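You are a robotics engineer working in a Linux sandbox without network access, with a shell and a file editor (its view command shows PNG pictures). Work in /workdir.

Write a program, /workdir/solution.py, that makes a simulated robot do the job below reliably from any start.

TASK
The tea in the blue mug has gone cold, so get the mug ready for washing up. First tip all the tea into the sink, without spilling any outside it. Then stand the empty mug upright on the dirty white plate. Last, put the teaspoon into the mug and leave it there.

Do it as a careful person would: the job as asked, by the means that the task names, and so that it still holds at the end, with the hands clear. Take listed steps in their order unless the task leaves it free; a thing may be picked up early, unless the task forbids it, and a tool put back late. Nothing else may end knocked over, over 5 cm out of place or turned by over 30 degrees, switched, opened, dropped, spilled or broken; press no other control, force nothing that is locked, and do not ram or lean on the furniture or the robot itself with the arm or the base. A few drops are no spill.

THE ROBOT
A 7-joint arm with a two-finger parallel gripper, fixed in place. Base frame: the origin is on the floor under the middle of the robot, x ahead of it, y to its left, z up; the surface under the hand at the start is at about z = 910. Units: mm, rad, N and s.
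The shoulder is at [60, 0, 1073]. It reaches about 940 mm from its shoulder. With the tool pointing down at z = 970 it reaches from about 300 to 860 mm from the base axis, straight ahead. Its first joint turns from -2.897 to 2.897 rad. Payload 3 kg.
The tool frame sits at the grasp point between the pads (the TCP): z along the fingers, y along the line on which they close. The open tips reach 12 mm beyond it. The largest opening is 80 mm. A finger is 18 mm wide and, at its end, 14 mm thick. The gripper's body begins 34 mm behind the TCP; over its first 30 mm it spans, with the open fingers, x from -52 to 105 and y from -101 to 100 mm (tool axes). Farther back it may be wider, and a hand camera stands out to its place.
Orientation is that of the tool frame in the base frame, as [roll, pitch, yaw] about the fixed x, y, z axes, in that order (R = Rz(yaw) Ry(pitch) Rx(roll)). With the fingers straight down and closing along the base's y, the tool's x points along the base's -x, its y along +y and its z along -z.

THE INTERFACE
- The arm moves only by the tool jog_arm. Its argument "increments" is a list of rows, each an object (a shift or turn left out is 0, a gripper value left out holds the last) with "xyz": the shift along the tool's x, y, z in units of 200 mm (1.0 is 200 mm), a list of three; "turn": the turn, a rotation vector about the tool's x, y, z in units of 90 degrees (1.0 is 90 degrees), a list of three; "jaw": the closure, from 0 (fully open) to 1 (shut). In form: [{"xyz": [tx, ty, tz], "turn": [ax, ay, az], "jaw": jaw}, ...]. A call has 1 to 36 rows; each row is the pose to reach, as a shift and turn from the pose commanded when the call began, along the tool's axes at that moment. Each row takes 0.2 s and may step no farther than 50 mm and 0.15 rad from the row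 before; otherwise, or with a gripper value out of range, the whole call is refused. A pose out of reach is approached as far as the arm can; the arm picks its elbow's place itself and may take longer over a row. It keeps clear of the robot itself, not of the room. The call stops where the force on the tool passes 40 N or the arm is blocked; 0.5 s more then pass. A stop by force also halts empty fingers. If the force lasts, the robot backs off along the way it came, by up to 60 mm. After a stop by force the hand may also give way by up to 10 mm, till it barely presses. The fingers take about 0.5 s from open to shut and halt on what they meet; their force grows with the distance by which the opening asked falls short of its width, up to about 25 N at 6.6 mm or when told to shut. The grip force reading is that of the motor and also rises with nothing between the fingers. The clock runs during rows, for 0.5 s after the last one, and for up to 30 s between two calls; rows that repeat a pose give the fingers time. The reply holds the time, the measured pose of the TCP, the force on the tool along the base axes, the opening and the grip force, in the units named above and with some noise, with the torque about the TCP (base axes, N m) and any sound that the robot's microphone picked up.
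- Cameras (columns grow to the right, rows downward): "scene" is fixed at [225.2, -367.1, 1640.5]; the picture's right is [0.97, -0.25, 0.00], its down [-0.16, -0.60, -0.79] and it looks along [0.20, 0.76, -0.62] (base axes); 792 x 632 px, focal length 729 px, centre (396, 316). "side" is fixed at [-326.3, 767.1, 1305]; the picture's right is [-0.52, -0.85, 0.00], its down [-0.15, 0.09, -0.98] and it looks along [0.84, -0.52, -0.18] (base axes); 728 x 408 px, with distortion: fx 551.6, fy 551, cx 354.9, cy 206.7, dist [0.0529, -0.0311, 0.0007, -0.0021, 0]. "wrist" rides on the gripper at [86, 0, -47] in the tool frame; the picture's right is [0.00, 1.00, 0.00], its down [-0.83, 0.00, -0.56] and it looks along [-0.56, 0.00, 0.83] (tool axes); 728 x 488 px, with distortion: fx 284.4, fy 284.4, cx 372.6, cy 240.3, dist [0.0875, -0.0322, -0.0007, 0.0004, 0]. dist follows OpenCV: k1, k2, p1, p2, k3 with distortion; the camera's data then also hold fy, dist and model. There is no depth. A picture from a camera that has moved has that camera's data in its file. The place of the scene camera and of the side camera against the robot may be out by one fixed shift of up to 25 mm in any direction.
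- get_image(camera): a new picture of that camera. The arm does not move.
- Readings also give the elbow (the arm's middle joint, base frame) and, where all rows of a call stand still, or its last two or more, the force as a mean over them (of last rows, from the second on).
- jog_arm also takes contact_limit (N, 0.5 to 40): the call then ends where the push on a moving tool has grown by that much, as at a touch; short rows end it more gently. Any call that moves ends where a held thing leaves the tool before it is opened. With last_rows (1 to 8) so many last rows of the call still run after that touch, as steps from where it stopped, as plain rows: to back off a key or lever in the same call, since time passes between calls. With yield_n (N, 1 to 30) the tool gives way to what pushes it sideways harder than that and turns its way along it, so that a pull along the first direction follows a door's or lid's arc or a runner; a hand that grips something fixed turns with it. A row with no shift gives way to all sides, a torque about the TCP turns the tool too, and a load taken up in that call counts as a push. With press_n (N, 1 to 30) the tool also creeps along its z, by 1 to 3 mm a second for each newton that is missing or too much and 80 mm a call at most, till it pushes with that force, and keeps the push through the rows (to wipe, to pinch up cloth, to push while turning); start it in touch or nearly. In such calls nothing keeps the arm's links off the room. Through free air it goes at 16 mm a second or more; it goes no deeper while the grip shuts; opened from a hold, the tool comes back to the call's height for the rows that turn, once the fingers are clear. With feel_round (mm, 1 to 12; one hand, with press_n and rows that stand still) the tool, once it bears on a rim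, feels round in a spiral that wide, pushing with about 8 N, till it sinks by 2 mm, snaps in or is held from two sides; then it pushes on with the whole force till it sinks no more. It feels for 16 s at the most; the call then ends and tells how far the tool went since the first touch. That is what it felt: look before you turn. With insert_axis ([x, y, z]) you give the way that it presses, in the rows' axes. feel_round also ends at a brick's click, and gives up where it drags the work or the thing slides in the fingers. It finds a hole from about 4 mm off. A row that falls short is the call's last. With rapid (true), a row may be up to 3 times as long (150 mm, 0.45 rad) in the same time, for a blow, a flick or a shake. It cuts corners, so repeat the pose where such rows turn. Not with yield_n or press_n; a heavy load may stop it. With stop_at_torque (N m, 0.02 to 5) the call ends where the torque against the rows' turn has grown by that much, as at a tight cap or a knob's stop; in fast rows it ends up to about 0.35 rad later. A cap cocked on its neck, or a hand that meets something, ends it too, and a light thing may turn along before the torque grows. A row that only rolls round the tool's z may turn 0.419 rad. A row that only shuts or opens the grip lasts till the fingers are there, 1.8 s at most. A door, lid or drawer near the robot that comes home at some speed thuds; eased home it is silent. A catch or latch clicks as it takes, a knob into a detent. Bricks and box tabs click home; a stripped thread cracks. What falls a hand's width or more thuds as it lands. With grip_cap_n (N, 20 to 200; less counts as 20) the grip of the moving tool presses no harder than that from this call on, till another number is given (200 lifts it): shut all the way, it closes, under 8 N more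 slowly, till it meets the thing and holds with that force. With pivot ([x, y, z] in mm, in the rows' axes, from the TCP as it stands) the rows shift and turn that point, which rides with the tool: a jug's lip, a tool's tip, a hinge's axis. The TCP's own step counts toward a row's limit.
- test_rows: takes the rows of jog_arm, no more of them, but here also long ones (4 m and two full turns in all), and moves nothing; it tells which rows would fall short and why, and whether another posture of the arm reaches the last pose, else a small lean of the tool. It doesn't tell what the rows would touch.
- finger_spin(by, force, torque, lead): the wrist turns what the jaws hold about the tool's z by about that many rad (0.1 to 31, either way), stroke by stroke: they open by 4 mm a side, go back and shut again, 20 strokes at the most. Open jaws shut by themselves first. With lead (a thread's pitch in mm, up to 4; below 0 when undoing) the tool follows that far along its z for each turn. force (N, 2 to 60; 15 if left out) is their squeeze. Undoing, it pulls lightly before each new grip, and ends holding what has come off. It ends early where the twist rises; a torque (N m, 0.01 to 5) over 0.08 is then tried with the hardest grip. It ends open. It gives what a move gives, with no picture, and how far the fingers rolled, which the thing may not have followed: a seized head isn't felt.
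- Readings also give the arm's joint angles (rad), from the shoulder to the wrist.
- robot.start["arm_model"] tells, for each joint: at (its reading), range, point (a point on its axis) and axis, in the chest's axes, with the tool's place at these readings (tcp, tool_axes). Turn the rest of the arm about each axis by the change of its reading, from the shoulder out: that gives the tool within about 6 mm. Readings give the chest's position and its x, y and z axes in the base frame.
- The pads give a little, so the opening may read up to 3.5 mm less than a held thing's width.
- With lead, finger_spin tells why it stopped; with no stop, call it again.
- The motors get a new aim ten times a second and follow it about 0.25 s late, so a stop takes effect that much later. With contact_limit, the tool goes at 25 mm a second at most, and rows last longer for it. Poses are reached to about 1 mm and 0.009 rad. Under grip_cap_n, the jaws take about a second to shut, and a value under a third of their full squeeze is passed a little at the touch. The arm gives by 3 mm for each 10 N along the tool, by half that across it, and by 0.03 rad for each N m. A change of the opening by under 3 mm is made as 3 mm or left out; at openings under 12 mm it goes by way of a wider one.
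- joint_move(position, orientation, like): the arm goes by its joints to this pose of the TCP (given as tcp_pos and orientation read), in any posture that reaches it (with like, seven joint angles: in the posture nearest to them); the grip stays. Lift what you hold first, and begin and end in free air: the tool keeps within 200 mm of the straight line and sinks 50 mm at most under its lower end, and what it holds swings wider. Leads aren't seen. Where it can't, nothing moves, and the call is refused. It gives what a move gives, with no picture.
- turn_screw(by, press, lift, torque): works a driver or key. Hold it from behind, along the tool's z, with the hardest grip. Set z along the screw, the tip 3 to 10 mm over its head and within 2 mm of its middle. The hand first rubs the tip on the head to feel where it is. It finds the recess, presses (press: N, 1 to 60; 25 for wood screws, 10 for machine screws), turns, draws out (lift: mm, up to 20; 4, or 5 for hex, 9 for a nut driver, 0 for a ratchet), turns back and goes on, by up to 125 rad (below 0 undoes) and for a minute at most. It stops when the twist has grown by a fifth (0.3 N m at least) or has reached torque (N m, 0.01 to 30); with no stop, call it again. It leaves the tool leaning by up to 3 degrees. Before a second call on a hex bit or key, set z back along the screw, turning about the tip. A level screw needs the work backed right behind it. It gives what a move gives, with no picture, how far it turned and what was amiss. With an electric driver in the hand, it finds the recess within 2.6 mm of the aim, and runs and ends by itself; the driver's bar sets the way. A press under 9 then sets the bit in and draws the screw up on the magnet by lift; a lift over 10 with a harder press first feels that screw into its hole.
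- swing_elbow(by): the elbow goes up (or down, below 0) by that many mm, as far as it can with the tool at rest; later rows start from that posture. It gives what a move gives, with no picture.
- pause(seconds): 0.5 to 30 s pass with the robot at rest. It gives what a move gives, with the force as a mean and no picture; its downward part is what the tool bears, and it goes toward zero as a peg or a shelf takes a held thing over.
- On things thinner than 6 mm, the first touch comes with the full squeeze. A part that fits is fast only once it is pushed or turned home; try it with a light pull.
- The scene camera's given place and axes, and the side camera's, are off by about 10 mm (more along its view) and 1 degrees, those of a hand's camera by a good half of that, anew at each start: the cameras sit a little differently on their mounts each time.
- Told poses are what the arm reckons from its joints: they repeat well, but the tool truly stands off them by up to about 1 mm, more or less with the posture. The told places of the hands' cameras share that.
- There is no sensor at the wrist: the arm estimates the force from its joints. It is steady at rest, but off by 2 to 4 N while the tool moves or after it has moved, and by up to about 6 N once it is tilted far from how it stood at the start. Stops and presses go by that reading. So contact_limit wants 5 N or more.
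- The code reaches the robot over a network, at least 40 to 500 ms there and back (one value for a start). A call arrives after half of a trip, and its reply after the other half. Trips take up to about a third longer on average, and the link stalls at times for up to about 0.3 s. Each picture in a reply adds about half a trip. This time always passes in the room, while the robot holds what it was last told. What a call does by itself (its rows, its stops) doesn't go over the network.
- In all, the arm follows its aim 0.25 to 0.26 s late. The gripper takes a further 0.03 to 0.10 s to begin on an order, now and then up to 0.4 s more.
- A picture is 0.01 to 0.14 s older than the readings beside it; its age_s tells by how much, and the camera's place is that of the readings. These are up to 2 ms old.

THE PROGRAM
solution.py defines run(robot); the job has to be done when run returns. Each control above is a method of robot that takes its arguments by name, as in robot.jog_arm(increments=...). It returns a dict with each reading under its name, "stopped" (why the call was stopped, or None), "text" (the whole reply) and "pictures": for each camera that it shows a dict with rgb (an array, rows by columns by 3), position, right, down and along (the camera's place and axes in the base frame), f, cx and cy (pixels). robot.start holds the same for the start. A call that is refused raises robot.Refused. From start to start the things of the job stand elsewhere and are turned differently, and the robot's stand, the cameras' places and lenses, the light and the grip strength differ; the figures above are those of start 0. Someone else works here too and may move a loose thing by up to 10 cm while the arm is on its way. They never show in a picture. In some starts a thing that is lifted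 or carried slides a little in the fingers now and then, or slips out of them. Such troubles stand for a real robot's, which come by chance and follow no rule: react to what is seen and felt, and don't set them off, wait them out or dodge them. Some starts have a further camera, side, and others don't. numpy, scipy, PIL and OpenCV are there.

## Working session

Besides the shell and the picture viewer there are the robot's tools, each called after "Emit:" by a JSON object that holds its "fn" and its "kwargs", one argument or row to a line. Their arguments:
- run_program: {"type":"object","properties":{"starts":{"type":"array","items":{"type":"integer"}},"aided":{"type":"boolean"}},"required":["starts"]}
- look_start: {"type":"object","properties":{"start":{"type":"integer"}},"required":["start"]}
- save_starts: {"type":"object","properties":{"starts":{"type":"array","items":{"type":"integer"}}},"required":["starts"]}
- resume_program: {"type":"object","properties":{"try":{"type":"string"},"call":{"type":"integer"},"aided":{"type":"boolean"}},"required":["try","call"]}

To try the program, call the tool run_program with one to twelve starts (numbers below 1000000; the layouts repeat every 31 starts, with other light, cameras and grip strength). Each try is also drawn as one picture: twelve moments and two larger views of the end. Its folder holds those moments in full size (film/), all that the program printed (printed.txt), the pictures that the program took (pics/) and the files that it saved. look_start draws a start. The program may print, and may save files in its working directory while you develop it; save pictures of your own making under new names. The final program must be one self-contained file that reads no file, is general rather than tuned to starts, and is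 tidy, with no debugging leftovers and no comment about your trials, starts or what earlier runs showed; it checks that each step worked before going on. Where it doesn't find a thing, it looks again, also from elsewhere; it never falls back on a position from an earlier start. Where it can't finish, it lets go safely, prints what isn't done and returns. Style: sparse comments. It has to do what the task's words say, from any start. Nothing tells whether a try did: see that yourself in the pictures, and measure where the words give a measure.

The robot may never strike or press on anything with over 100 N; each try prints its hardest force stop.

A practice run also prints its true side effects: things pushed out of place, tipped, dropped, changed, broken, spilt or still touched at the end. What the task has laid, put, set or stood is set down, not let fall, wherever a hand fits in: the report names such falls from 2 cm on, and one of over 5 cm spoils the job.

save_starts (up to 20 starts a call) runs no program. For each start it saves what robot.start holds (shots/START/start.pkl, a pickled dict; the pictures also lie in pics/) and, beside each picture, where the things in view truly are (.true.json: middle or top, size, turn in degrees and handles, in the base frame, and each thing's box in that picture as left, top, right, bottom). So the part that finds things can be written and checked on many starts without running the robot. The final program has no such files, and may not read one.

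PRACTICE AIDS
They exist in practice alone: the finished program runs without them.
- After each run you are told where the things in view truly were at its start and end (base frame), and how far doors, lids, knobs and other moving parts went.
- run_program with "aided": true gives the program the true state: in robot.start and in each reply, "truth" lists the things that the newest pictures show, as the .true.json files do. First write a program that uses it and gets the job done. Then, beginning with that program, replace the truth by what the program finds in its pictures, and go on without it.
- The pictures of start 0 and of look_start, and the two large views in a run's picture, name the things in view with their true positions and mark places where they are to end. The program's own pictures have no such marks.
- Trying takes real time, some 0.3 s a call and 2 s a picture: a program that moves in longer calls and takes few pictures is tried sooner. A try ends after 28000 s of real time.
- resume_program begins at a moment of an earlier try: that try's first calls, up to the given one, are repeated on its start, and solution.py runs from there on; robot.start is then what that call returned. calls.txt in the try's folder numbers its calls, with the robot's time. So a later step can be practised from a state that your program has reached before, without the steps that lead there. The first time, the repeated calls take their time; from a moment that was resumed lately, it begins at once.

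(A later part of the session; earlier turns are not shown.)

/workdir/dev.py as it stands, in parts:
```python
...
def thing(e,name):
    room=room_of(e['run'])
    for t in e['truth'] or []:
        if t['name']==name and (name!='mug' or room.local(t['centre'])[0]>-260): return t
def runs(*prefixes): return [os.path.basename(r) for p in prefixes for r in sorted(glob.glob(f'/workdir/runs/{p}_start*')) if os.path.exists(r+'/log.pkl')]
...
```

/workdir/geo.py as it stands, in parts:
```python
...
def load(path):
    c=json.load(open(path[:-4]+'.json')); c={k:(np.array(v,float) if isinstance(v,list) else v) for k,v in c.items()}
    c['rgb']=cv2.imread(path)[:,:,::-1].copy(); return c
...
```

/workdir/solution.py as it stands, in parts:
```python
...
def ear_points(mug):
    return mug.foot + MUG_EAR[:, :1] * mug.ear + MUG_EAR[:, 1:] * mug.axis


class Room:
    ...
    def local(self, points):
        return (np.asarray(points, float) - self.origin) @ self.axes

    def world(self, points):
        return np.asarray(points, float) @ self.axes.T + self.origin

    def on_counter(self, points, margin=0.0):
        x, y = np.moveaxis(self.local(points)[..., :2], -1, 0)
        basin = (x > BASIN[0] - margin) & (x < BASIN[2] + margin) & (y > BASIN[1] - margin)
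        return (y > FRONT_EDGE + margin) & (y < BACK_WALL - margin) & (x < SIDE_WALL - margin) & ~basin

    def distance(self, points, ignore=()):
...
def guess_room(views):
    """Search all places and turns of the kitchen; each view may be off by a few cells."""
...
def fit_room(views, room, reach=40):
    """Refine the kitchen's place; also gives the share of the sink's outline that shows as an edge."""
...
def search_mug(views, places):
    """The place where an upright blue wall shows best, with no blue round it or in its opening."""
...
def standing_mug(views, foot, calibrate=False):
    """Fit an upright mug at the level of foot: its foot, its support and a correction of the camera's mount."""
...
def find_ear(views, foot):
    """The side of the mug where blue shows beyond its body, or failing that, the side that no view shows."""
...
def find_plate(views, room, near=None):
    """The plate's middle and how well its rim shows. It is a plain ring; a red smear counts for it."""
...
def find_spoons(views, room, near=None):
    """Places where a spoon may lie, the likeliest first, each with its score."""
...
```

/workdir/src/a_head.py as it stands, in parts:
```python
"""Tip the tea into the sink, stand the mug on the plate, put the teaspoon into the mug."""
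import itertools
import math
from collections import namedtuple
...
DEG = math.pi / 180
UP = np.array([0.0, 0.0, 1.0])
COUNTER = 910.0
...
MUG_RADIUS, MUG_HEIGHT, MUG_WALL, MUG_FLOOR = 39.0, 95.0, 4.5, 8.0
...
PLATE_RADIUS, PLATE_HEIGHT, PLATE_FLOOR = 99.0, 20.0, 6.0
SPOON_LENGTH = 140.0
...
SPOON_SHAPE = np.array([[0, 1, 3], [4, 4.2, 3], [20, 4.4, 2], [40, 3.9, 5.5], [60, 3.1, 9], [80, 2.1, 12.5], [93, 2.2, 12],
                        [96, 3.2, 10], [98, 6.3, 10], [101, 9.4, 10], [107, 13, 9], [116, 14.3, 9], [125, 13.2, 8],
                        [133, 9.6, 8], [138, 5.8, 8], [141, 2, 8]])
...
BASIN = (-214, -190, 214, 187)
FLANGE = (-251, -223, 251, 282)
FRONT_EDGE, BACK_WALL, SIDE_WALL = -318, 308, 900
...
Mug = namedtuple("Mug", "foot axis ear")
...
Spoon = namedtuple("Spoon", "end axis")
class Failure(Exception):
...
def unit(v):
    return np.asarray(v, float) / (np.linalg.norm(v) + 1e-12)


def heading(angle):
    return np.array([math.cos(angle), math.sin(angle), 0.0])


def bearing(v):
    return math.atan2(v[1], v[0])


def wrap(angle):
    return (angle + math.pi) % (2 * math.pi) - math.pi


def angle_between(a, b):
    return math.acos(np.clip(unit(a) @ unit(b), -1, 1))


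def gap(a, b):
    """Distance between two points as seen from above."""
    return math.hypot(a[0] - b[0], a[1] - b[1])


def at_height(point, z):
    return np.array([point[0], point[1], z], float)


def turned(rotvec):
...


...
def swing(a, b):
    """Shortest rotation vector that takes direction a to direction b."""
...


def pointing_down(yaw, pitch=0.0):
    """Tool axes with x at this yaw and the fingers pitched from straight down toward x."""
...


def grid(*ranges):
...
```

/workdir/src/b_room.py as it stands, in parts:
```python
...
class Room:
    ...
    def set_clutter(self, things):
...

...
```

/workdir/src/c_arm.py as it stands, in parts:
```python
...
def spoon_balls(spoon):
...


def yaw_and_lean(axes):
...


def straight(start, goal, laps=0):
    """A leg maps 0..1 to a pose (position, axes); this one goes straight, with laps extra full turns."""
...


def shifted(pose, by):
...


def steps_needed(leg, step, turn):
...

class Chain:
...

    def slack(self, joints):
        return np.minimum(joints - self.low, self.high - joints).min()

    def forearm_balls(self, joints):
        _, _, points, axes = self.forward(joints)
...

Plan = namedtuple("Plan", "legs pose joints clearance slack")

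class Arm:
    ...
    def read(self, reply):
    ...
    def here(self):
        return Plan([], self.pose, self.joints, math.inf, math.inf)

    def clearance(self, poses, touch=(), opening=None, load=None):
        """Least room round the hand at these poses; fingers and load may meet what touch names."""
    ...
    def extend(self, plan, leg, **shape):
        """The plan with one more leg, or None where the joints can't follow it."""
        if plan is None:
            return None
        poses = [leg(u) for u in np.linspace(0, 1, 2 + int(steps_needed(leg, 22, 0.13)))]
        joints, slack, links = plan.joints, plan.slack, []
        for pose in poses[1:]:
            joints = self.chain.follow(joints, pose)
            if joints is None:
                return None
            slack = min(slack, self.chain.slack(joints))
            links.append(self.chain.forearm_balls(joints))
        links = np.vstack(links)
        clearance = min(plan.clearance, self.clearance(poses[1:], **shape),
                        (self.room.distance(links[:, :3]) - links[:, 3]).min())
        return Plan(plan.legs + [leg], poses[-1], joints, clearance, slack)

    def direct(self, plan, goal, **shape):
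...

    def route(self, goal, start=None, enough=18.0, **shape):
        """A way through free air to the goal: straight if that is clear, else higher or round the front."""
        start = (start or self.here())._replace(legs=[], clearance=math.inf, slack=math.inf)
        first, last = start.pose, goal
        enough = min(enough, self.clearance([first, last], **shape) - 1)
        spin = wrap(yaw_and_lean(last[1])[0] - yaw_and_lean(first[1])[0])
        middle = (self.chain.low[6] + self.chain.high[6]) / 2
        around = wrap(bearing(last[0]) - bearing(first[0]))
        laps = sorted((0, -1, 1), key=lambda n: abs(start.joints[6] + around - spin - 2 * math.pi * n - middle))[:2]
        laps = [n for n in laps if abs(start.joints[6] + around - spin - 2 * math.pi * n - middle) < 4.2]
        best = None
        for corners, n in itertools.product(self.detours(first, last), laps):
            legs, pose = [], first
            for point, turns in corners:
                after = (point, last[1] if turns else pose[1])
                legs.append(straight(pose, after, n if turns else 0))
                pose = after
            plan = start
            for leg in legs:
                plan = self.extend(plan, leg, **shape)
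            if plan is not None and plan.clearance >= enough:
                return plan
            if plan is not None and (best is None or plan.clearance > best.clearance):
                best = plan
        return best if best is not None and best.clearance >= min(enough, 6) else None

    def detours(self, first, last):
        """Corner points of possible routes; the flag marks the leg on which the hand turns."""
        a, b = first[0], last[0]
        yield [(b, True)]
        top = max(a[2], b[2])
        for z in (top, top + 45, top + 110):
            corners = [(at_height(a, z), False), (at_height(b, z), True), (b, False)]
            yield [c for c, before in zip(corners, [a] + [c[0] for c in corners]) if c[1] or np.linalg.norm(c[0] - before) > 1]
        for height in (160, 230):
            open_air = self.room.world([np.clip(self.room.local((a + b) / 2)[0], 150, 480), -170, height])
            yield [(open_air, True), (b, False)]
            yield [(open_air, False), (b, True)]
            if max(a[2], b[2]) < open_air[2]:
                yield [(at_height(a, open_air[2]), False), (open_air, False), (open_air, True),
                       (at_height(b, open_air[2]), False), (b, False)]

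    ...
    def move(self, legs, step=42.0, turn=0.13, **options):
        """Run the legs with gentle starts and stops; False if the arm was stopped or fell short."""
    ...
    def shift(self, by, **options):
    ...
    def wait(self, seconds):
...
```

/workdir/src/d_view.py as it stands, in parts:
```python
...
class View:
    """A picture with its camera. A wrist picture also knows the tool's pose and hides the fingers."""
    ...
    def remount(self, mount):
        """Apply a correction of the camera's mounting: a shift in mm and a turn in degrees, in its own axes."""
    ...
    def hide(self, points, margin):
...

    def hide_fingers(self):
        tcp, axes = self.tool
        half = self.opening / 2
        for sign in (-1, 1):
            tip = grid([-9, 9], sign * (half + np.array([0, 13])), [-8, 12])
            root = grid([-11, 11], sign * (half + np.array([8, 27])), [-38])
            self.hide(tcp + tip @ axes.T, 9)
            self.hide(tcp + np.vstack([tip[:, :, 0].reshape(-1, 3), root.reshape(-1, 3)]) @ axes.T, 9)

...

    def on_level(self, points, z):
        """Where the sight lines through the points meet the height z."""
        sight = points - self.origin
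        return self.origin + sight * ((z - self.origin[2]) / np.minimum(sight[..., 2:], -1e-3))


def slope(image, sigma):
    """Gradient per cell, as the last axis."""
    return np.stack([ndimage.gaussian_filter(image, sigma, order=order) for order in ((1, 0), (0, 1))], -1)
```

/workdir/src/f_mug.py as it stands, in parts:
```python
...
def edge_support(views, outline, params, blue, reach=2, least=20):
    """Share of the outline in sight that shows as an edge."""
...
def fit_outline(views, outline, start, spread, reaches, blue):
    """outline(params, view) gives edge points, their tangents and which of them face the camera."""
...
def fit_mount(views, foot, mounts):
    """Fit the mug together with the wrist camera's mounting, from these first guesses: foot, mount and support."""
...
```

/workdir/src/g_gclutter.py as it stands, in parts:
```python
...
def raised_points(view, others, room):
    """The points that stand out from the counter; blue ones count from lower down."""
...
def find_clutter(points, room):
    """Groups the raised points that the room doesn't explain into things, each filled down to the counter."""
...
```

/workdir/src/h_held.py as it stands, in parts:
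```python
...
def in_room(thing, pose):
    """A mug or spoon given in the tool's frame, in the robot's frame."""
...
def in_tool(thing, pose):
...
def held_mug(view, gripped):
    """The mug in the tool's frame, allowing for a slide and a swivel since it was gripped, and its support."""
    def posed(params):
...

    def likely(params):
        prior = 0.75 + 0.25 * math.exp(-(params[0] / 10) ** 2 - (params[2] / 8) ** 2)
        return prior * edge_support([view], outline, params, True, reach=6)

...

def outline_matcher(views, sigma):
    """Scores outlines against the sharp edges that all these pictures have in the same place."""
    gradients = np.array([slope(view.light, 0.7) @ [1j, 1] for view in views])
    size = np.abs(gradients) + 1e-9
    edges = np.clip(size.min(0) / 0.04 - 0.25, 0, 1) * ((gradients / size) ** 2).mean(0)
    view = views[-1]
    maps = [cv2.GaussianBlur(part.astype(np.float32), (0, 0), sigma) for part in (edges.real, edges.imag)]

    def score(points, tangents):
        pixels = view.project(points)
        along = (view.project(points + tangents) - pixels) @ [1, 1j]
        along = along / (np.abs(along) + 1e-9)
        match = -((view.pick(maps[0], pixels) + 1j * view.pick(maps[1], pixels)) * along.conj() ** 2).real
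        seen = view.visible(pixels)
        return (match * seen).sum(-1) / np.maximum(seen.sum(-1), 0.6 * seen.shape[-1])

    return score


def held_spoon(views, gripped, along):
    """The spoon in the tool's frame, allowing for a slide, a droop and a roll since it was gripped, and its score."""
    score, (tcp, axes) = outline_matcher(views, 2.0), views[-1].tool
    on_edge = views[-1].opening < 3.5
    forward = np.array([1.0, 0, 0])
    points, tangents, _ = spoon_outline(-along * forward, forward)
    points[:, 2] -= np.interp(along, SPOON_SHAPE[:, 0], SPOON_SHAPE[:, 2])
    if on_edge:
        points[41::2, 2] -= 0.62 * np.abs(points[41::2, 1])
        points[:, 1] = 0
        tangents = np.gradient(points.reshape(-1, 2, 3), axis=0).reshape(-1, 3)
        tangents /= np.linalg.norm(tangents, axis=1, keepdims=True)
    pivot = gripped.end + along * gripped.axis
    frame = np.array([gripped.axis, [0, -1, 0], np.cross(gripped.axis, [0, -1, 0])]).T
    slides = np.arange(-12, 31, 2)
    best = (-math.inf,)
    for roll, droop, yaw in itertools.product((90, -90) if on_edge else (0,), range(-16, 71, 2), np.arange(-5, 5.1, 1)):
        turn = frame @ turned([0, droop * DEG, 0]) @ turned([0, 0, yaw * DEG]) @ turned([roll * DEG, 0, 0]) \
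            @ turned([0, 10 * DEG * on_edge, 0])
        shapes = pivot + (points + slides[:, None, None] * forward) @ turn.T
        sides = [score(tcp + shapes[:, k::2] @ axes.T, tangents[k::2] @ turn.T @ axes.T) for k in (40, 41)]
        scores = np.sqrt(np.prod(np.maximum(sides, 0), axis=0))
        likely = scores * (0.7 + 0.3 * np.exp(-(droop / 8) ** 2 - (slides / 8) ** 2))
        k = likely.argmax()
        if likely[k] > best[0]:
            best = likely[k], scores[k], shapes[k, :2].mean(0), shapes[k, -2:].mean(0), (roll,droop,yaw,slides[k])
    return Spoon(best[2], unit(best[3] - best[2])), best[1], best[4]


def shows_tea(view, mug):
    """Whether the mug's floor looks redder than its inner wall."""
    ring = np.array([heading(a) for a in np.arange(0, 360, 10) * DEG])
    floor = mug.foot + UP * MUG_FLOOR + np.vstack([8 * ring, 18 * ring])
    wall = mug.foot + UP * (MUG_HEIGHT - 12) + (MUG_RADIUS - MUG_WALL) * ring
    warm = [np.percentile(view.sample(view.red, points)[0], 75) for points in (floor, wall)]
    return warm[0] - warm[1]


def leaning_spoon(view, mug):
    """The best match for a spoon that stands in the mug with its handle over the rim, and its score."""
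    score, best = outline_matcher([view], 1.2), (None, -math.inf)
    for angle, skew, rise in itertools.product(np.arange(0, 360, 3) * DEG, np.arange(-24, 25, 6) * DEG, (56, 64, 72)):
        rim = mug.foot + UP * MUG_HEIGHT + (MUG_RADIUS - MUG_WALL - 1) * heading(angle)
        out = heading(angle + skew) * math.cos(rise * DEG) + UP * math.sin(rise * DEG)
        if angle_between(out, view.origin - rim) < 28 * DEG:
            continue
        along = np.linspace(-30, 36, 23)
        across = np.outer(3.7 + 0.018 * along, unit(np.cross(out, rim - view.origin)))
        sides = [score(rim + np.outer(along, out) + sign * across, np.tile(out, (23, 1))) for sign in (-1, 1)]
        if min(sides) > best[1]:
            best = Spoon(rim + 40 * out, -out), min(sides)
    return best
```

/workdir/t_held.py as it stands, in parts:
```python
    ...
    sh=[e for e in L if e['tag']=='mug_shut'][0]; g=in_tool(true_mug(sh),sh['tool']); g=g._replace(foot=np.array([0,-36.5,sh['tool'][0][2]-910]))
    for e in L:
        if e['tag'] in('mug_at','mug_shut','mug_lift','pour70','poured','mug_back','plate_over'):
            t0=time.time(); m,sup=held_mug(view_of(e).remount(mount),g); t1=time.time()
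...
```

View /workdir/v/a1.png

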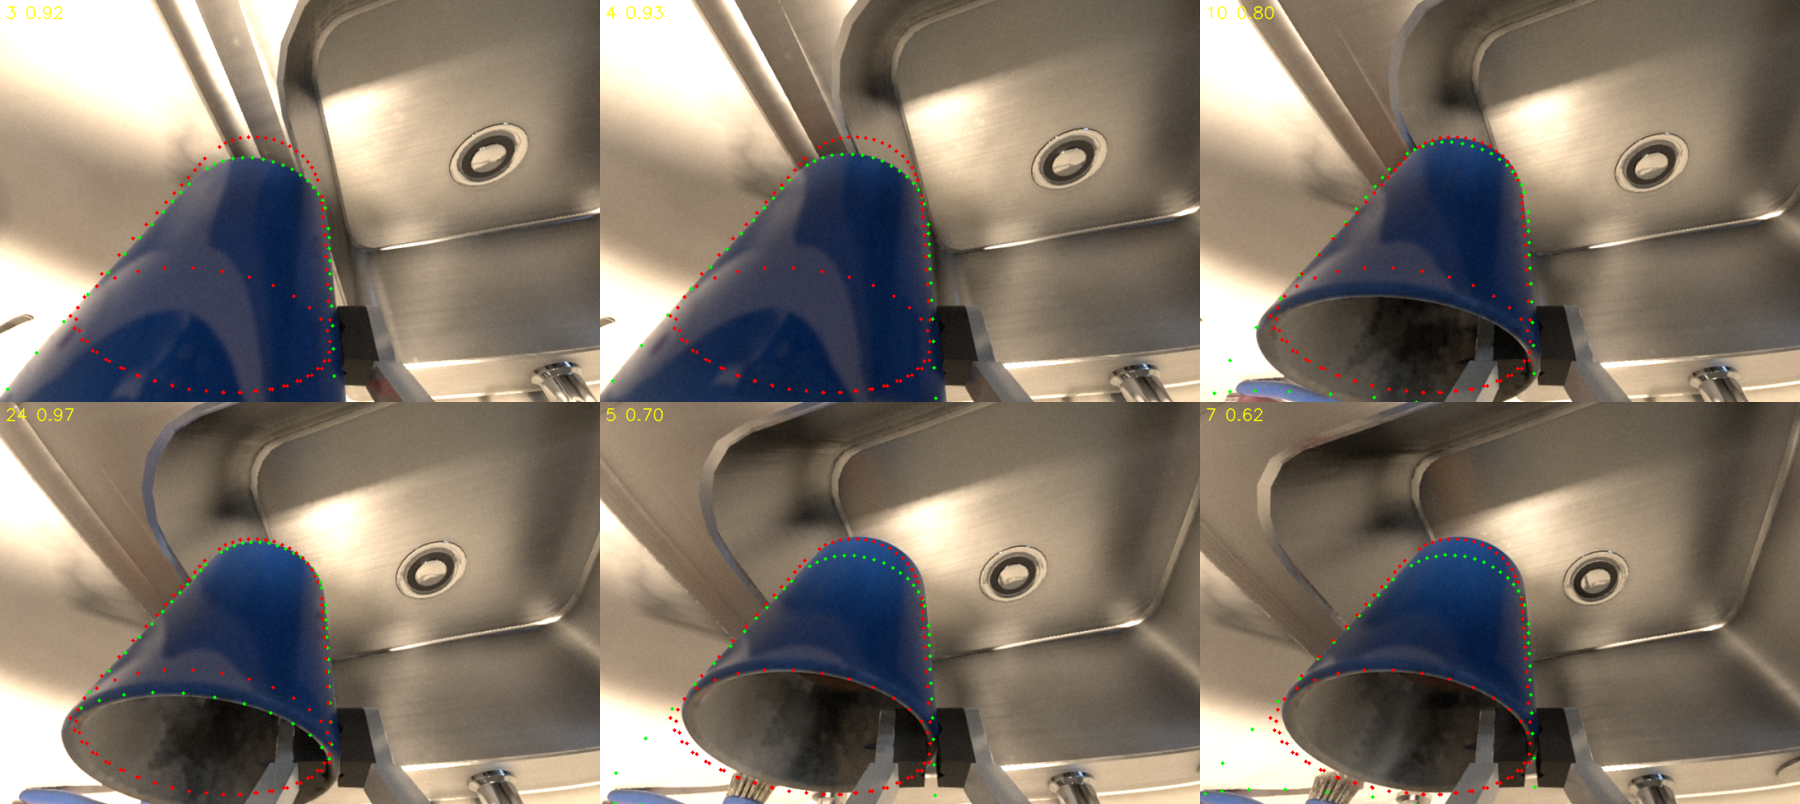

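```bash
cd /workdir && python - <<'E'
s=open('src/h_held.py').read()
i=s.index('    def likely(params):'); j=s.index('def outline_matcher')
s=s[:i]+'''    fits = []
    for slides in np.arange(-4, 44, 2).reshape(4, -1):
        start = max(((slide, 0, swivel, 0) for slide in slides for swivel in range(-24, 25, 3)),
                    key=lambda params: edge_support([view], outline, params, True, reach=6) - 0.003 * abs(params[2]))
        params = fit_outline([view], outline, start, [3, 1.5, 2, 1.5], (12, 7, 4, 3), True)
        fits.append((params, edge_support([view], outline, params, True, reach=3)))
    params, support = max(fits, key=lambda fit: fit[1] - 0.003 * abs(fit[0][0]) - 0.005 * abs(fit[0][2]))
    return posed(params), support


'''+s[j:]
open('src/h_held.py','w').write(s)
s=open('t_held.py').read()
s=s[:s.index("    for e in L:\n        if e['tag'] in('mug_far'")]
open('t_held.py','w').write(s)
E
python t_held.py
```

```text
009_start2 0 -1 -2 0.89 | 0 -0 -2 0.99 | 2 -1 -2 0.99 | 0 -1 -2 1.00 | 1 -0 -2 0.94 | 2 -1 -2 1.00 | 2 -1 -2 1.00 0.7
009_start4 0 -1 -2 0.92 | 0 -1 -2 0.97 | 1 -1 -2 0.95 0.7
   slide 12 -1 0.91 | 2 -0 0.94 | 4 0 0.95 | 2 -1 0.94 | 3 -1 0.94 | 3 -1 0.92 | 5 -1 0.93 | 23 -1 0.98 | 24 -1 0.97 | 30 -1 1.00 | 30 -1 1.00 | 30 -1 1.00 | 30 -1 1.00 | 30 -1 1.00
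009_start5 -4 1 1 0.93 | -1 0 -1 0.97 | -1 -0 -1 0.97 | -2 -1 -1 0.99 | -3 1 -1 1.00 | -1 0 -1 0.98 | -1 0 -2 0.96 0.8
009_start6 -1 -0 -1 1.00 | 1 -0 -2 1.00 | 1 -0 -3 0.99 | -1 -0 -2 1.00 | -1 0 -2 0.93 | 0 -0 -2 0.95 | 0 -0 -3 0.97 0.7
014_start10 2 -1 -2 0.93 | 5 1 -2 0.81 | 5 2 -3 0.80 | 5 1 -2 0.79 | 6 2 -2 0.86 | 4 -2 -2 0.87 | 6 1 -1 0.86 0.7
014_start11 -2 1 -0 0.94 | 1 1 -1 0.88 | 1 1 -1 0.90 | 3 1 -1 0.84 | 4 3 -1 0.83 | 4 1 -2 0.83 | 3 0 -3 0.73 0.7
014_start12 -0 0 -2 0.95 | 2 1 -2 0.91 | 1 0 -2 0.91 | -0 0 -2 1.00 | -1 1 -2 0.98 | -0 0 -2 0.97 | -0 1 -2 0.98 0.7
014_start14 -4 0 1 0.98 | -1 -2 1 0.86 | 3 -0 1 0.85 | 2 3 2 0.89 | -1 -1 1 1.00 | -2 -2 1 0.89 | -1 2 -0 0.99 0.7
014_start15 2 -1 0 0.94 | 0 -0 -0 0.93 | 0 -0 -1 0.92 | -1 -0 -1 1.00 | -2 0 -0 0.83 | 0 -1 -1 0.93 | 0 -1 -1 0.88 0.7
014_start7 0 1 0 0.87 | 0 0 -2 0.96 | 2 -1 -1 0.99 | 3 1 -2 0.91 | 1 1 -2 0.91 | 2 -1 -2 0.96 | 2 -1 -2 0.90 0.7
014_start8 8 2 -0 0.93 | 7 2 -2 0.90 | 7 0 -2 0.91 | 10 3 -2 0.80 | 6 1 -1 0.88 | 5 2 -3 0.87 | 5 2 -3 0.93 0.7
014_start9 -1 -0 -1 0.90 | 1 -1 -3 0.90 | 2 -1 -4 0.90 | 0 -1 -3 1.00 | -1 -0 -3 0.92 | 1 -1 -3 0.92 | 2 -2 -3 1.00 0.8
```

```bash
cd /workdir && sed -n 12,30p t_plate.py; python - <<'E'
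import pickle
d=pickle.load(open('/workdir/shots/0/start.pkl','rb')); print(d['arm_model']['range']); print(d.keys())
E
grep -n "contact\|touch" runs/014_start10/calls.txt | cut -c1-260 | head; head -c 900 runs/014_start10/calls.txt
```

```text
        for e,v in zip(S,V):
            if e['tag']!='survey':
                m=true_mug(e); v.hide(np.vstack([mug_balls(m)[:,:3]]),12)
        tp=[thing(e,'side plate') for e in L if thing(e,'side plate')][0]['centre']
        t0=time.time(); c,sup=find_plate(V,room,None if len(S)>1 else np.array(tp)+[40,40,0]); t1=time.time()
        wrong=max(fit_plate(V,np.array(tp)+d*heading(a))[1] for a in range(6) for d in (25,60))
        out.append(f"{tags[0][-6:]} {(c-tp)[:2]} {sup:.2f}/{wrong:.2f}")
    print(run,' | '.join(out),'%.1f'%(t1-t0))
[[-2.86234, 2.86234], [-1.72788, 1.72788], [-2.86234, 2.86234], [0.10472, 3.03687], [-2.86234, 2.86234], [-0.57596, 3.12414], [-3.64774, 2.07694]]
dict_keys(['stopped', 'text', 'clock', 'tcp_pos', 'orientation', 'force', 'wrist_torque', 'width', 'gripper_force', 'joint angles', 'elbow', 'chest position', 'chest axes', 'pictures', 'arm_model'])
1 6.3 s jog_arm
2 6.5 s get_image
3 14.6 s jog_arm
4 14.9 s get_image
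5 18.8 s jog_arm
6 19.0 s get_image
7 21.8 s jog_arm
8 22.0 s get_image
9 24.1 s jog_arm
10 27.5 s jog_arm
11 27.8 s get_image
12 29.3 s jog_arm
13 29.6 s get_image
14 33.6 s jog_arm
15 33.9 s get_image
16 35.8 s jog_arm
17 36.1 s get_image
18 37.9 s jog_arm
19 38.1 s get_image
20 40.3 s jog_arm
21 40.6 s get_image
22 42.7 s jog_arm
23 43.0 s get_image
24 45.1 s jog_arm
25 45.4 s get_image
26 52.8 s jog_arm
27 53.0 s get_image
28 57.2 s jog_arm
29 57.4 s get_image
30 60.4 s pause
31 60.6 s get_image
32 66.2 s jog_arm
33 66.5 s get_image
34 73.4 s jog_arm
35 73.7 s get_image
36 75.8 s jog_arm
37 76.1 s get_image
38 78.8 s jog_arm
39 79.0 s get_image
40 81.0 s jog_arm
41 82.7 s jog_arm
42 83.0 s get_image
43 85.2 s jog_arm
44 85.4 s get_image
45 90.5 s jog_arm
46 90.8 s get_image
47 92.6 s jog_arm
48 92.9 s get_image
49 
```

```bash
cd /workdir && python - <<'E'
s=open('src/c_arm.py').read()
s=s.replace('''        enough = min(enough, self.clearance([first, last], **shape) - 1)
        spin = wrap(yaw_and_lean(last[1])[0] - yaw_and_lean(first[1])[0])
        middle = (self.chain.low[6] + self.chain.high[6]) / 2
        around = wrap(bearing(last[0]) - bearing(first[0]))
        laps = sorted((0, -1, 1), key=lambda n: abs(start.joints[6] + around - spin - 2 * math.pi * n - middle))[:2]
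        laps = [n for n in laps if abs(start.joints[6] + around - spin - 2 * math.pi * n - middle) < 4.2]
        best = None
''','''        ends = [self.clearance([pose], **shape) for pose in (first, last)]
        if ends[1] < 3:
            return None
        enough = min(enough, min(ends) - 1)
        roll = self.wrist_roll(last)
        laps = [n for n in sorted((0, -1, 1), key=lambda n: abs(roll - 2 * math.pi * n)) if abs(roll - 2 * math.pi * n) < 4.2]
        best = None
''')
s=s.replace('''    def route(self, goal, start=None, enough=18.0, **shape):
        """A way through free air to the goal: straight if that is clear, else higher or round the front."""
        start = (start or self.here())._replace(legs=[], clearance=math.inf, slack=math.inf)
        first, last = start.pose, goal
''','''    def wrist_roll(self, pose):
        """Roughly the last joint's angle, from the middle of its range, after the shorter turn to this pose."""
        spin = wrap(yaw_and_lean(pose[1])[0] - yaw_and_lean(self.axes)[0])
        return self.joints[6] - (self.chain.low[6] + self.chain.high[6]) / 2 + wrap(bearing(pose[0]) - bearing(self.tcp)) - spin

    def effort(self, pose):
        """A cost for turning the wrist to this pose, high near the ends of its range."""
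        roll = wrap(self.wrist_roll(pose))
        return 0.25 * abs(roll - self.wrist_roll(self.pose)) + 3 * max(abs(roll) - 2.2, 0)

    def route(self, goal, enough=18.0, **shape):
        """A way through free air to the goal: straight if that is clear, else higher or round the front."""
        start = self.here()
        first, last = start.pose, goal
''')
s=s.replace("for z in (top, top + 45, top + 110):","for z in (top, top + 18, top + 45, top + 110):")
s=s.replace('Plan = namedtuple("Plan", "legs pose joints clearance slack")','Plan = namedtuple("Plan", "legs pose joints clearance")')
s=s.replace("return Plan([], self.pose, self.joints, math.inf, math.inf)","return Plan([], self.pose, self.joints, math.inf)")
s=s.replace("joints, slack, links = plan.joints, plan.slack, []","joints, links = plan.joints, []")
s=s.replace("            slack = min(slack, self.chain.slack(joints))\n","")
s=s.replace("joints, clearance, slack)","joints, clearance)")
s=s.replace('''    def slack(self, joints):
        return np.minimum(joints - self.low, self.high - joints).min()

''','')
open('src/c_arm.py','w').write(s)

s=open('src/d_view.py').read()
s=s.replace('''    def hide_fingers(self):''','''    def without(self, things):
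        """A copy in which these things, each given by its points, are hidden too."""
        view = copy.copy(self)
        view.open = self.open.copy()
        for points in things:
            view.hide(points, 4)
        return view

    def hide_fingers(self):''')
i=s.index('    def on_level'); j=s.index('def slope')
s=s[:i].rstrip()+'\n\n\n'+s[j:]
open('src/d_view.py','w').write(s)

s=open('src/a_head.py').read()
s=s.replace("import itertools\n","import copy\nimport itertools\n")
open('src/a_head.py','w').write(s)

s=open('src/h_held.py').read()
s=s.replace("shapes[k, -2:].mean(0), (roll,droop,yaw,slides[k])","shapes[k, -2:].mean(0)").replace("best[1], best[4]","best[1]")
s=s.replace("return warm[0] - warm[1]","return warm[0] - warm[1] > 0.08")
s=s.replace('''def outline_matcher(views, sigma):
    """Scores outlines against the sharp edges that all these pictures have in the same place."""
    gradients = np.array([slope(view.light, 0.7) @ [1j, 1] for view in views])
    size = np.abs(gradients) + 1e-9
    edges = np.clip(size.min(0) / 0.04 - 0.25, 0, 1) * ((gradients / size) ** 2).mean(0)
    view = views[-1]
''','''def outline_matcher(view, sigma):
    """Scores outlines against the picture's sharp edges."""
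    gradient = slope(view.light, 0.7) @ [1j, 1]
    size = np.abs(gradient) + 1e-9
    edges = np.clip(size / 0.04 - 0.25, 0, 1) * (gradient / size) ** 2
''')
s=s.replace("def held_spoon(views,","def held_spoon(view,").replace("outline_matcher(views, 2.0), views[-1].tool","outline_matcher(view, 2.0), view.tool").replace("views[-1].opening","view.opening").replace("outline_matcher([view], 1.2)","outline_matcher(view, 1.2)")
open('src/h_held.py','w').write(s)
E
cat > src/i_job.py <<'E'


# ---------------------------------------------------------------- the job

# Where the hand stops to look round: place in the kitchen, the way it looks and its pitch.
LOOKOUTS = [(170, -220, 300, 115, 0), (170, -90, 250, 20, 0), (380, -210, 290, 100, -5), (570, -240, 270, 65, -10)]
# Where the lip is kept over the basin, and the way that the tea runs.
POURS = [(100, -90, 205), (100, -110, 190), (70, -110, 190), (100, -70, 220), (90, -90, 175)]
CAMERA = np.array([86.0, 0.0, -47.0])
GRIP_DEPTH, MUG_OPENING, CARRY_HEIGHT, FULL_TILT, SPOON_LEAN = 29.0, 36.0, 25.0, 105 * DEG, 20 * DEG
TRIES = 16

# A pose to go to, poses to follow in straight lines from there, and what the caller wants to know of it.
Option = namedtuple("Option", "cost poses detail", defaults=[None])
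SpoonGrip = namedtuple("SpoonGrip", "along pitch skew opening")


def mug_hulls(mug):
    ring = np.array([mug.ear * math.cos(a) + np.cross(mug.axis, mug.ear) * math.sin(a) for a in np.arange(16) * math.pi / 8])
    body = np.vstack([mug.foot + (MUG_RADIUS + 2) * ring + level * mug.axis for level in np.linspace(0, MUG_HEIGHT, 5)])
    return [body, (ear_points(mug)[:, None] + 9 * ring).reshape(-1, 3)]


def spoon_point(spoon, along):
    return spoon.end + along * spoon.axis


def spoon_pose(spoon, grip):
    """The tool's pose for this grip on a lying spoon, with the fingertips on the counter."""
    pitch = grip.pitch * DEG
    return (at_height(spoon_point(spoon, grip.along), COUNTER + 12 * math.cos(pitch) + 9 * abs(math.sin(pitch))),
            pointing_down(bearing(spoon.axis) + grip.skew * DEG, pitch))


class Job:
    def __init__(self, robot):
        self.robot, self.arm = robot, Arm(robot)
        self.random = np.random.default_rng(0)
        self.mount = np.zeros(6)
        self.setbacks = 0
        self.mug_views, self.missed = [], []
        self.held = self.gripped = self.first_seen = self.along = None
        self.surveyed = self.emptied = self.on_plate = self.spoon_in = False

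    @property
    def room(self):
        return self.arm.room

    def work(self):
        if self.room is None:
            self.find_kitchen()
        if not self.surveyed:
            self.survey()
        if self.room.mug is None or self.room.plate is None:
            self.search()
        if not self.on_plate:
            self.take_mug()
            if not self.emptied:
                self.pour()
            self.stand_mug()
        self.inspect()
        if not self.spoon_in:
            self.take_spoon()
            self.put_in_spoon()
            self.inspect()
        if not self.spoon_in:
            raise Failure("the spoon doesn't show in the mug")

    def undone(self):
        steps = [(self.emptied, "the tea is not poured out"), (self.on_plate, "the mug is not on the plate"),
                 (self.spoon_in, "the spoon is not in the mug")]
        return [words for done, words in steps if not done]

    # ---- moving

    def drive(self, legs, **options):
        if not self.arm.move(legs, **options):
            raise Failure(self.arm.reply["stopped"] or "the arm fell short")

    def choose(self, options, what, **shape):
        """The cheapest option that the arm can follow, and the way to it. Setbacks shuffle the order."""
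        shuffle = 0.3 * min(self.setbacks, 6)
        for option in sorted(options, key=lambda option: option.cost + shuffle * self.random.random())[:14]:
            rest = plan = self.arm.route(option.poses[0])
            for pose in option.poses[1:]:
                rest = self.arm.direct(rest, pose, **shape)
            if rest and (rest is plan or rest.clearance > min(2, plan.clearance - 1)):
                return option, plan
        raise Failure(f"no clear way to {what}")

    def go(self, pose):
        self.drive(self.choose([Option(0, [pose])], "a lookout")[1].legs)

    def touch_down(self, depth):
        """Lower the hand till it meets something; how far it went, or None if it met nothing."""
        top = self.arm.tcp[2]
        self.arm.shift(-depth * UP, step=5, contact_limit=6)
        return top - self.arm.tcp[2] if self.arm.reply["stopped"] else None

    def withdraw(self, by):
        """Move straight away, as far as there is room."""
        arm, touch = self.arm, ("counter", "mug", "plate", "spoon")
        least = min(arm.clearance([arm.pose], touch) - 2, 4)
        for share in (1, 0.7, 0.4, 0.2):
            plan = arm.direct(arm.here(), shifted(arm.pose, share * by), touch=touch)
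            if plan and plan.clearance > least:
                return self.drive(plan.legs, step=18)

    def hold(self, thing):
        self.held = thing
        self.arm.load = np.empty((0, 4)) if thing is None else (mug_balls if isinstance(thing, Mug) else spoon_balls)(thing)

    def holding(self):
        return self.held is not None and self.arm.width > (2.5 if isinstance(self.held, Mug) else 0.6)

    # ---- looking

    def look(self):
        picture = self.robot.get_image(camera="wrist")["pictures"]["wrist"]
        return View(picture, self.arm.pose, self.arm.width).remount(self.mount)

    def lookout(self, x, y, z, look, pitch):
        return self.room.world([x, y, z]), pointing_down(self.room.yaw + (look + 180) * DEG, pitch * DEG)

    def look_down_on(self, target, heights):
        options = []
        for (k, height), pitch, yaw in itertools.product(enumerate(heights), (25, 5), np.arange(0, 360, 30) * DEG):
            axes = pointing_down(yaw, pitch * DEG)
            pose = target + UP * height + (45 - pitch) * heading(yaw) - axes @ CAMERA, axes
            if self.arm.clearance([pose]) > 12:
                options.append(Option(self.arm.effort(pose) + 0.6 * k + 0.5 * (pitch < 25), [pose]))
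        self.drive(self.choose(options, "a view from above")[1].legs)
        return self.look()

    def overview(self):
        """Fresh pictures of the counter, each time from somewhat other places."""
        views = []
        for lookout in LOOKOUTS[1:]:
            plan = self.arm.route(self.lookout(*(lookout + self.random.uniform(-1, 1, 5) * [60, 30, 20, 30, 5])))
            if plan:
                self.drive(plan.legs)
                views.append(self.look())
        if not views:
            raise Failure("no clear way to a lookout")
        return views

    def unblocked(self, views):
        """The views without the tall things that hide the counter."""
        things = [thing for thing in self.room.clutter if thing[:, 2].max() > COUNTER + 65]
        mug = in_room(self.held, self.arm.pose) if isinstance(self.held, Mug) else self.room.mug
        return [view.without(things + (mug_hulls(mug) if mug else [])) for view in views]

    def find_kitchen(self):
        arm, pictures = self.arm, self.robot.start["pictures"]
        views = [View(pictures["scene"]), View(pictures["wrist"], arm.pose, arm.width)]
        arm.grip(0)
        for turns in ((0, 120, 240), (0,)):
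            guess = guess_room(views)
            for turn in turns:
                arm.room = guess
                plan = arm.route((arm.tcp, pointing_down(bearing(arm.tcp - guess.origin) + turn * DEG)))
                arm.room = None
                if plan:
                    self.drive(plan.legs)
                views.append(self.look())
                room, support = fit_room(views[-1:], guess, 60)
                if support > 0.38:
                    arm.room = room
                    return
        raise Failure("the sink is not found")

    def survey(self):
        """Find the things and what else stands about; the mug also serves to true up the camera."""
        arm, views, triples = self.arm, [], []
        for k, lookout in enumerate(LOOKOUTS):
            self.go(self.lookout(*lookout))
            views.append(self.look())
            if k >= 2:
                middle = arm.pose
                for axis in views[-1].axes[:2]:
                    self.go(shifted(middle, 45 * axis))
                    views.append(self.look())
                triples.append(views[-3:])
        foot, score = search_mug(views, self.counter_places(8))
        mounts = np.pad([[0, 0, 0], [6, 6, 6], [6, -6, -6], [-6, 6, -6], [-6, -6, 6]], ((0, 0), (0, 3)))
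        foot, mount, support = fit_mount(views, foot, mounts)
        if score > 0.3 and support > 0.5:
            self.mount = mount
        for view in views:
            view.remount(self.mount)
        room, support = fit_room(views[:2], self.room, 30)
        if support < 0.35:
            arm.room = None
            raise Failure("the sink is not where it seemed to be")
        arm.room = room
        self.spot_mug(views)
        points = np.vstack([raised_points(view, others, room) for view, *others in triples])
        room.set_clutter(find_clutter(points[points[:, 2] > COUNTER + 45], room))
        self.spot_plate(views)
        if room.mug is None or room.plate is None:
            room.set_clutter([])
            raise Failure("mug or plate is not found")
        room.set_clutter(find_clutter(points, room))
        room.spoon = self.spoon_guesses(views[:3] + views[5:6], 0.3)[0]
        self.surveyed = True

    def search(self):
        views = self.overview()
        self.room.mug = self.room.plate = None
        self.spot_mug(views)
        self.spot_plate(views)
        if self.room.mug is None or self.room.plate is None:
            raise Failure("no upright mug is found" if self.room.mug is None else "the plate is not found")

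    def counter_places(self, spacing):
        places = self.room.world(grid(np.arange(BASIN[2], SIDE_WALL, spacing), np.arange(FRONT_EDGE, BACK_WALL, spacing), [0]))
        return places[self.room.on_counter(places, 10)]

    def spot_mug(self, views):
        """Note where the mug stands now; True if that is where it stood."""
        room, before, places = self.room, self.room.mug, self.counter_places(8)
        if before:
            places = places[np.linalg.norm(places - before.foot, axis=1) < 170]
        foot, score = search_mug(views, places)
        fits = []
        for guess in [foot] * int(score > 0.3) + ([before.foot] if before else []):
            raised = room.plate is not None and gap(guess, room.plate) < 65
            fits.append(standing_mug(views, at_height(guess, COUNTER + PLATE_FLOOR * raised)))
        foot, support = max(fits, key=lambda fit: fit[1], default=(None, 0))
        stayed = support > 0.45 and before is not None and gap(foot, before.foot) < 8
        self.mug_views = (self.mug_views if stayed else []) + views
        room.mug = Mug(foot, UP, find_ear(self.mug_views, foot)) if support > 0.45 else None
        return stayed and angle_between(room.mug.ear, before.ear) < 20 * DEG

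    def spot_plate(self, views):
        """Note where the plate lies now, if it shows; True if it does."""
        centre, support = find_plate(self.unblocked(views), self.room, self.room.plate)
        if support > 0.55:
            self.room.plate = centre
        return support > 0.55

    def spoon_guesses(self, views, least, near=None):
        """Where the spoon may lie, the likeliest first and None last. Where a grip found nothing counts less."""
        found = [(spoon, score - 0.12 * sum(gap(spoon.end, end) < 20 for end in self.missed))
                 for spoon, score in find_spoons(self.unblocked(views), self.room, near)]
        return [spoon for spoon, score in sorted(found, key=lambda pair: -pair[1]) if score > least] + [None]

    def inspect(self):
        """Look into the mug: it has to stand on the plate and be empty. Also notes whether the spoon is in it."""
        room = self.room
        view = self.look_down_on(room.mug.foot, (255, 230, 205))
        self.spot_mug([view])
        self.on_plate = False
        if room.mug is None:
            raise Failure("the mug is not where it was left")
        if not self.spot_plate([view]):
            room.plate = None
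            raise Failure("the plate doesn't show round the mug")
        if gap(room.mug.foot, room.plate) > 30:
            raise Failure("the mug stands off the middle of the plate")
        self.on_plate = True
        spoon, score = leaning_spoon(view, room.mug)
        self.spoon_in = score > 0.25
        if self.spoon_in:
            room.spoon = spoon
        elif shows_tea(view, room.mug) and self.setbacks < 3:
            self.emptied = self.on_plate = False
            raise Failure("there is still tea in the mug")

    # ---- the mug

    def mug_grips(self, mug):
        """Grips on the wall, from above, that keep the ear out of the way of fingers, camera and tea."""
        options = []
        for yaw in np.arange(0, 360, 10) * DEG:
            axes = pointing_down(yaw)
            ear = bearing(axes.T @ mug.ear) / DEG % 360
            pose = mug.foot + (MUG_RADIUS - MUG_WALL / 2) * axes[:, 1] + UP * (MUG_HEIGHT - GRIP_DEPTH), axes
            self.room.mug = None
            room_left = self.arm.clearance([pose, shifted(pose, 60 * UP)])
            self.room.mug = mug
            if room_left > 6 and not (40 < ear < 140 or 190 < ear < 285):
                cost = self.arm.effort(pose) + 0.2 * abs(wrap(self.arm.wrist_roll(pose)) - 1.0) + max(16 - room_left, 0) / 5
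                cost += 1.5 * (ear > 325 or ear < 40) + 0.4 * (ear > 190) + 0.3 * (ear < 150 or 180 < ear < 295)
                options.append(Option(cost, [shifted(pose, 62 * UP)], pose))
        return options

    def take_mug(self):
        arm, room = self.arm, self.room
        arm.grip(MUG_OPENING)
        for _ in range(5):
            option, _ = self.choose(self.mug_grips(room.mug), "the mug")
            planned = room.mug
            for rise in (119, 62):
                plan = arm.route(shifted(option.detail, UP * rise + room.mug.foot - planned.foot))
                if plan:
                    self.drive(plan.legs)
                stayed = self.spot_mug([self.look()]) and plan
                if room.mug is None:
                    raise Failure("the mug is not where it was")
                if plan and not stayed:
                    break
            if stayed:
                break
        else:
            raise Failure("the mug doesn't stay in one place")
        foot, mount, support = fit_mount(self.mug_views, room.mug.foot, [self.mount])
        if support > 0.55:
            self.mount, room.mug = mount, room.mug._replace(foot=foot)
        grip = shifted(option.detail, room.mug.foot - planned.foot)
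        self.drive([straight(arm.pose, grip)], step=8, contact_limit=8)
        self.gripped = in_tool(room.mug, arm.pose)
        seen, support = held_mug(self.look(), self.gripped)
        if support < 0.55 or np.linalg.norm(seen.foot - self.gripped.foot) > 16:
            raise Failure("the mug's wall is not between the fingers")
        arm.grip(0)
        if not 3.5 < arm.width < 8.5:
            raise Failure("the fingers didn't close on the mug's wall")
        self.gripped = self.gripped._replace(foot=self.gripped.foot * [1, 0, 1] - [0, MUG_RADIUS - MUG_WALL / 2, 0])
        self.first_seen = held_mug(self.look(), self.gripped)[0]
        self.hold(self.gripped)
        room.mug, self.mug_views = None, []
        self.drive([straight(arm.pose, shifted(arm.pose, UP * CARRY_HEIGHT))], step=10)
        self.check_mug()

    def follow_mug(self):
        """Note how the mug sits in the fingers now: the picture, and whether it has slid."""
        if not self.holding():
            raise Failure("the mug left the fingers")
        view = self.look()
        seen, support = held_mug(view, self.gripped)
        slid = support > 0.5 and (seen.foot[2] - self.first_seen.foot[2] > 8 or angle_between(seen.axis, self.first_seen.axis) > 8 * DEG)
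        if slid:
            self.hold(seen)
        return view, slid

    def check_mug(self):
        view, slid = self.follow_mug()
        if slid:
            raise Failure("the mug slid in the fingers")
        return view

    def carry_mug(self, plan):
        """Go in short stretches and look at the mug after each; gives the last picture."""
        for leg in plan.legs:
            parts = 1 + int(steps_needed(leg, 120, 1.0))
            for k in range(parts):
                self.drive([lambda u: leg((k + u) / parts)], step=32 if self.emptied else 24, turn=0.1)
                view = self.check_mug()
        return view

    def tilting(self, x, y, way):
        """The tool's pose for each tilt, such that the lip stays low over one spot of the basin."""
        toward, mug = heading(self.room.yaw + way * DEG), self.held
        side = heading(235 * DEG)
        lip = mug.foot + MUG_HEIGHT * mug.axis + MUG_RADIUS * side
        upright = pointing_down(bearing(toward) + bearing(side))

        def pose(tilt):
            axes = turned(np.cross(UP, toward) * tilt) @ upright
            height = np.interp(tilt / DEG, [0, 30, 60, 80, 105], [MUG_HEIGHT + CARRY_HEIGHT, 85, 50, 55, 95])
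            return self.room.world([x, y, height]) - axes @ lip, axes

        return pose

    def pour(self):
        arm = self.arm
        for spot in POURS:
            pose = self.tilting(*spot)
            plan = arm.route(pose(0))
            whole = plan and arm.extend(plan._replace(clearance=math.inf), lambda u: pose(u * FULL_TILT))
            if whole and whole.clearance > 8:
                break
        else:
            raise Failure("no clear way to the sink")
        self.carry_mug(plan)
        try:
            self.drive([lambda u: pose(u * FULL_TILT)], step=20, turn=0.06)
            arm.wait(2)
            self.follow_mug()
            self.emptied = in_room(self.held, arm.pose).axis[2] < -0.1
        finally:
            tilt = angle_between(arm.axes[:, 2], -UP)
            arm.move([lambda u: pose((1 - u) * tilt)])
        self.check_mug()
        if not self.emptied:
            raise Failure("the mug wasn't tipped far enough")

    def standing_pose(self, foot, yaw):
        """The tool's pose in which the held mug stands upright on this spot."""
        axes = pointing_down(yaw)
        axes = turned(swing(axes @ self.held.axis, UP)) @ axes
        return foot - axes @ self.held.foot, axes

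    def plate_settings(self):
        room, options = self.room, []
        toward_spoon = unit(at_height(spoon_point(room.spoon, 40) - room.plate, 0)) if room.spoon else np.zeros(3)
        for yaw in np.arange(0, 360, 10) * DEG:
            pose = self.standing_pose(room.plate + UP * PLATE_FLOOR, yaw)
            ear = pose[1] @ self.held.ear
            room_left = self.arm.clearance([pose, shifted(pose, 40 * UP)], ("plate", "counter"), MUG_OPENING)
            if room_left > 5:
                cost = self.arm.effort(pose) + max(20 - room_left, 0) / 5
                cost += 1.5 * max(ear @ toward_spoon, 0) + 1.5 * max(-ear @ unit(at_height(room.plate, 0)), 0)
                options.append(Option(cost, [shifted(pose, 28 * UP)]))
        return options

    def spot_plate_under_mug(self, view):
        """Look for the plate past the held mug, also from higher up and further aside."""
        arm, start, views = self.arm, self.arm.pose, self.unblocked([view])
        for x, y in ((50, -70), (-60, -70), (70, 20)):
            if self.spot_plate(views):
                return True
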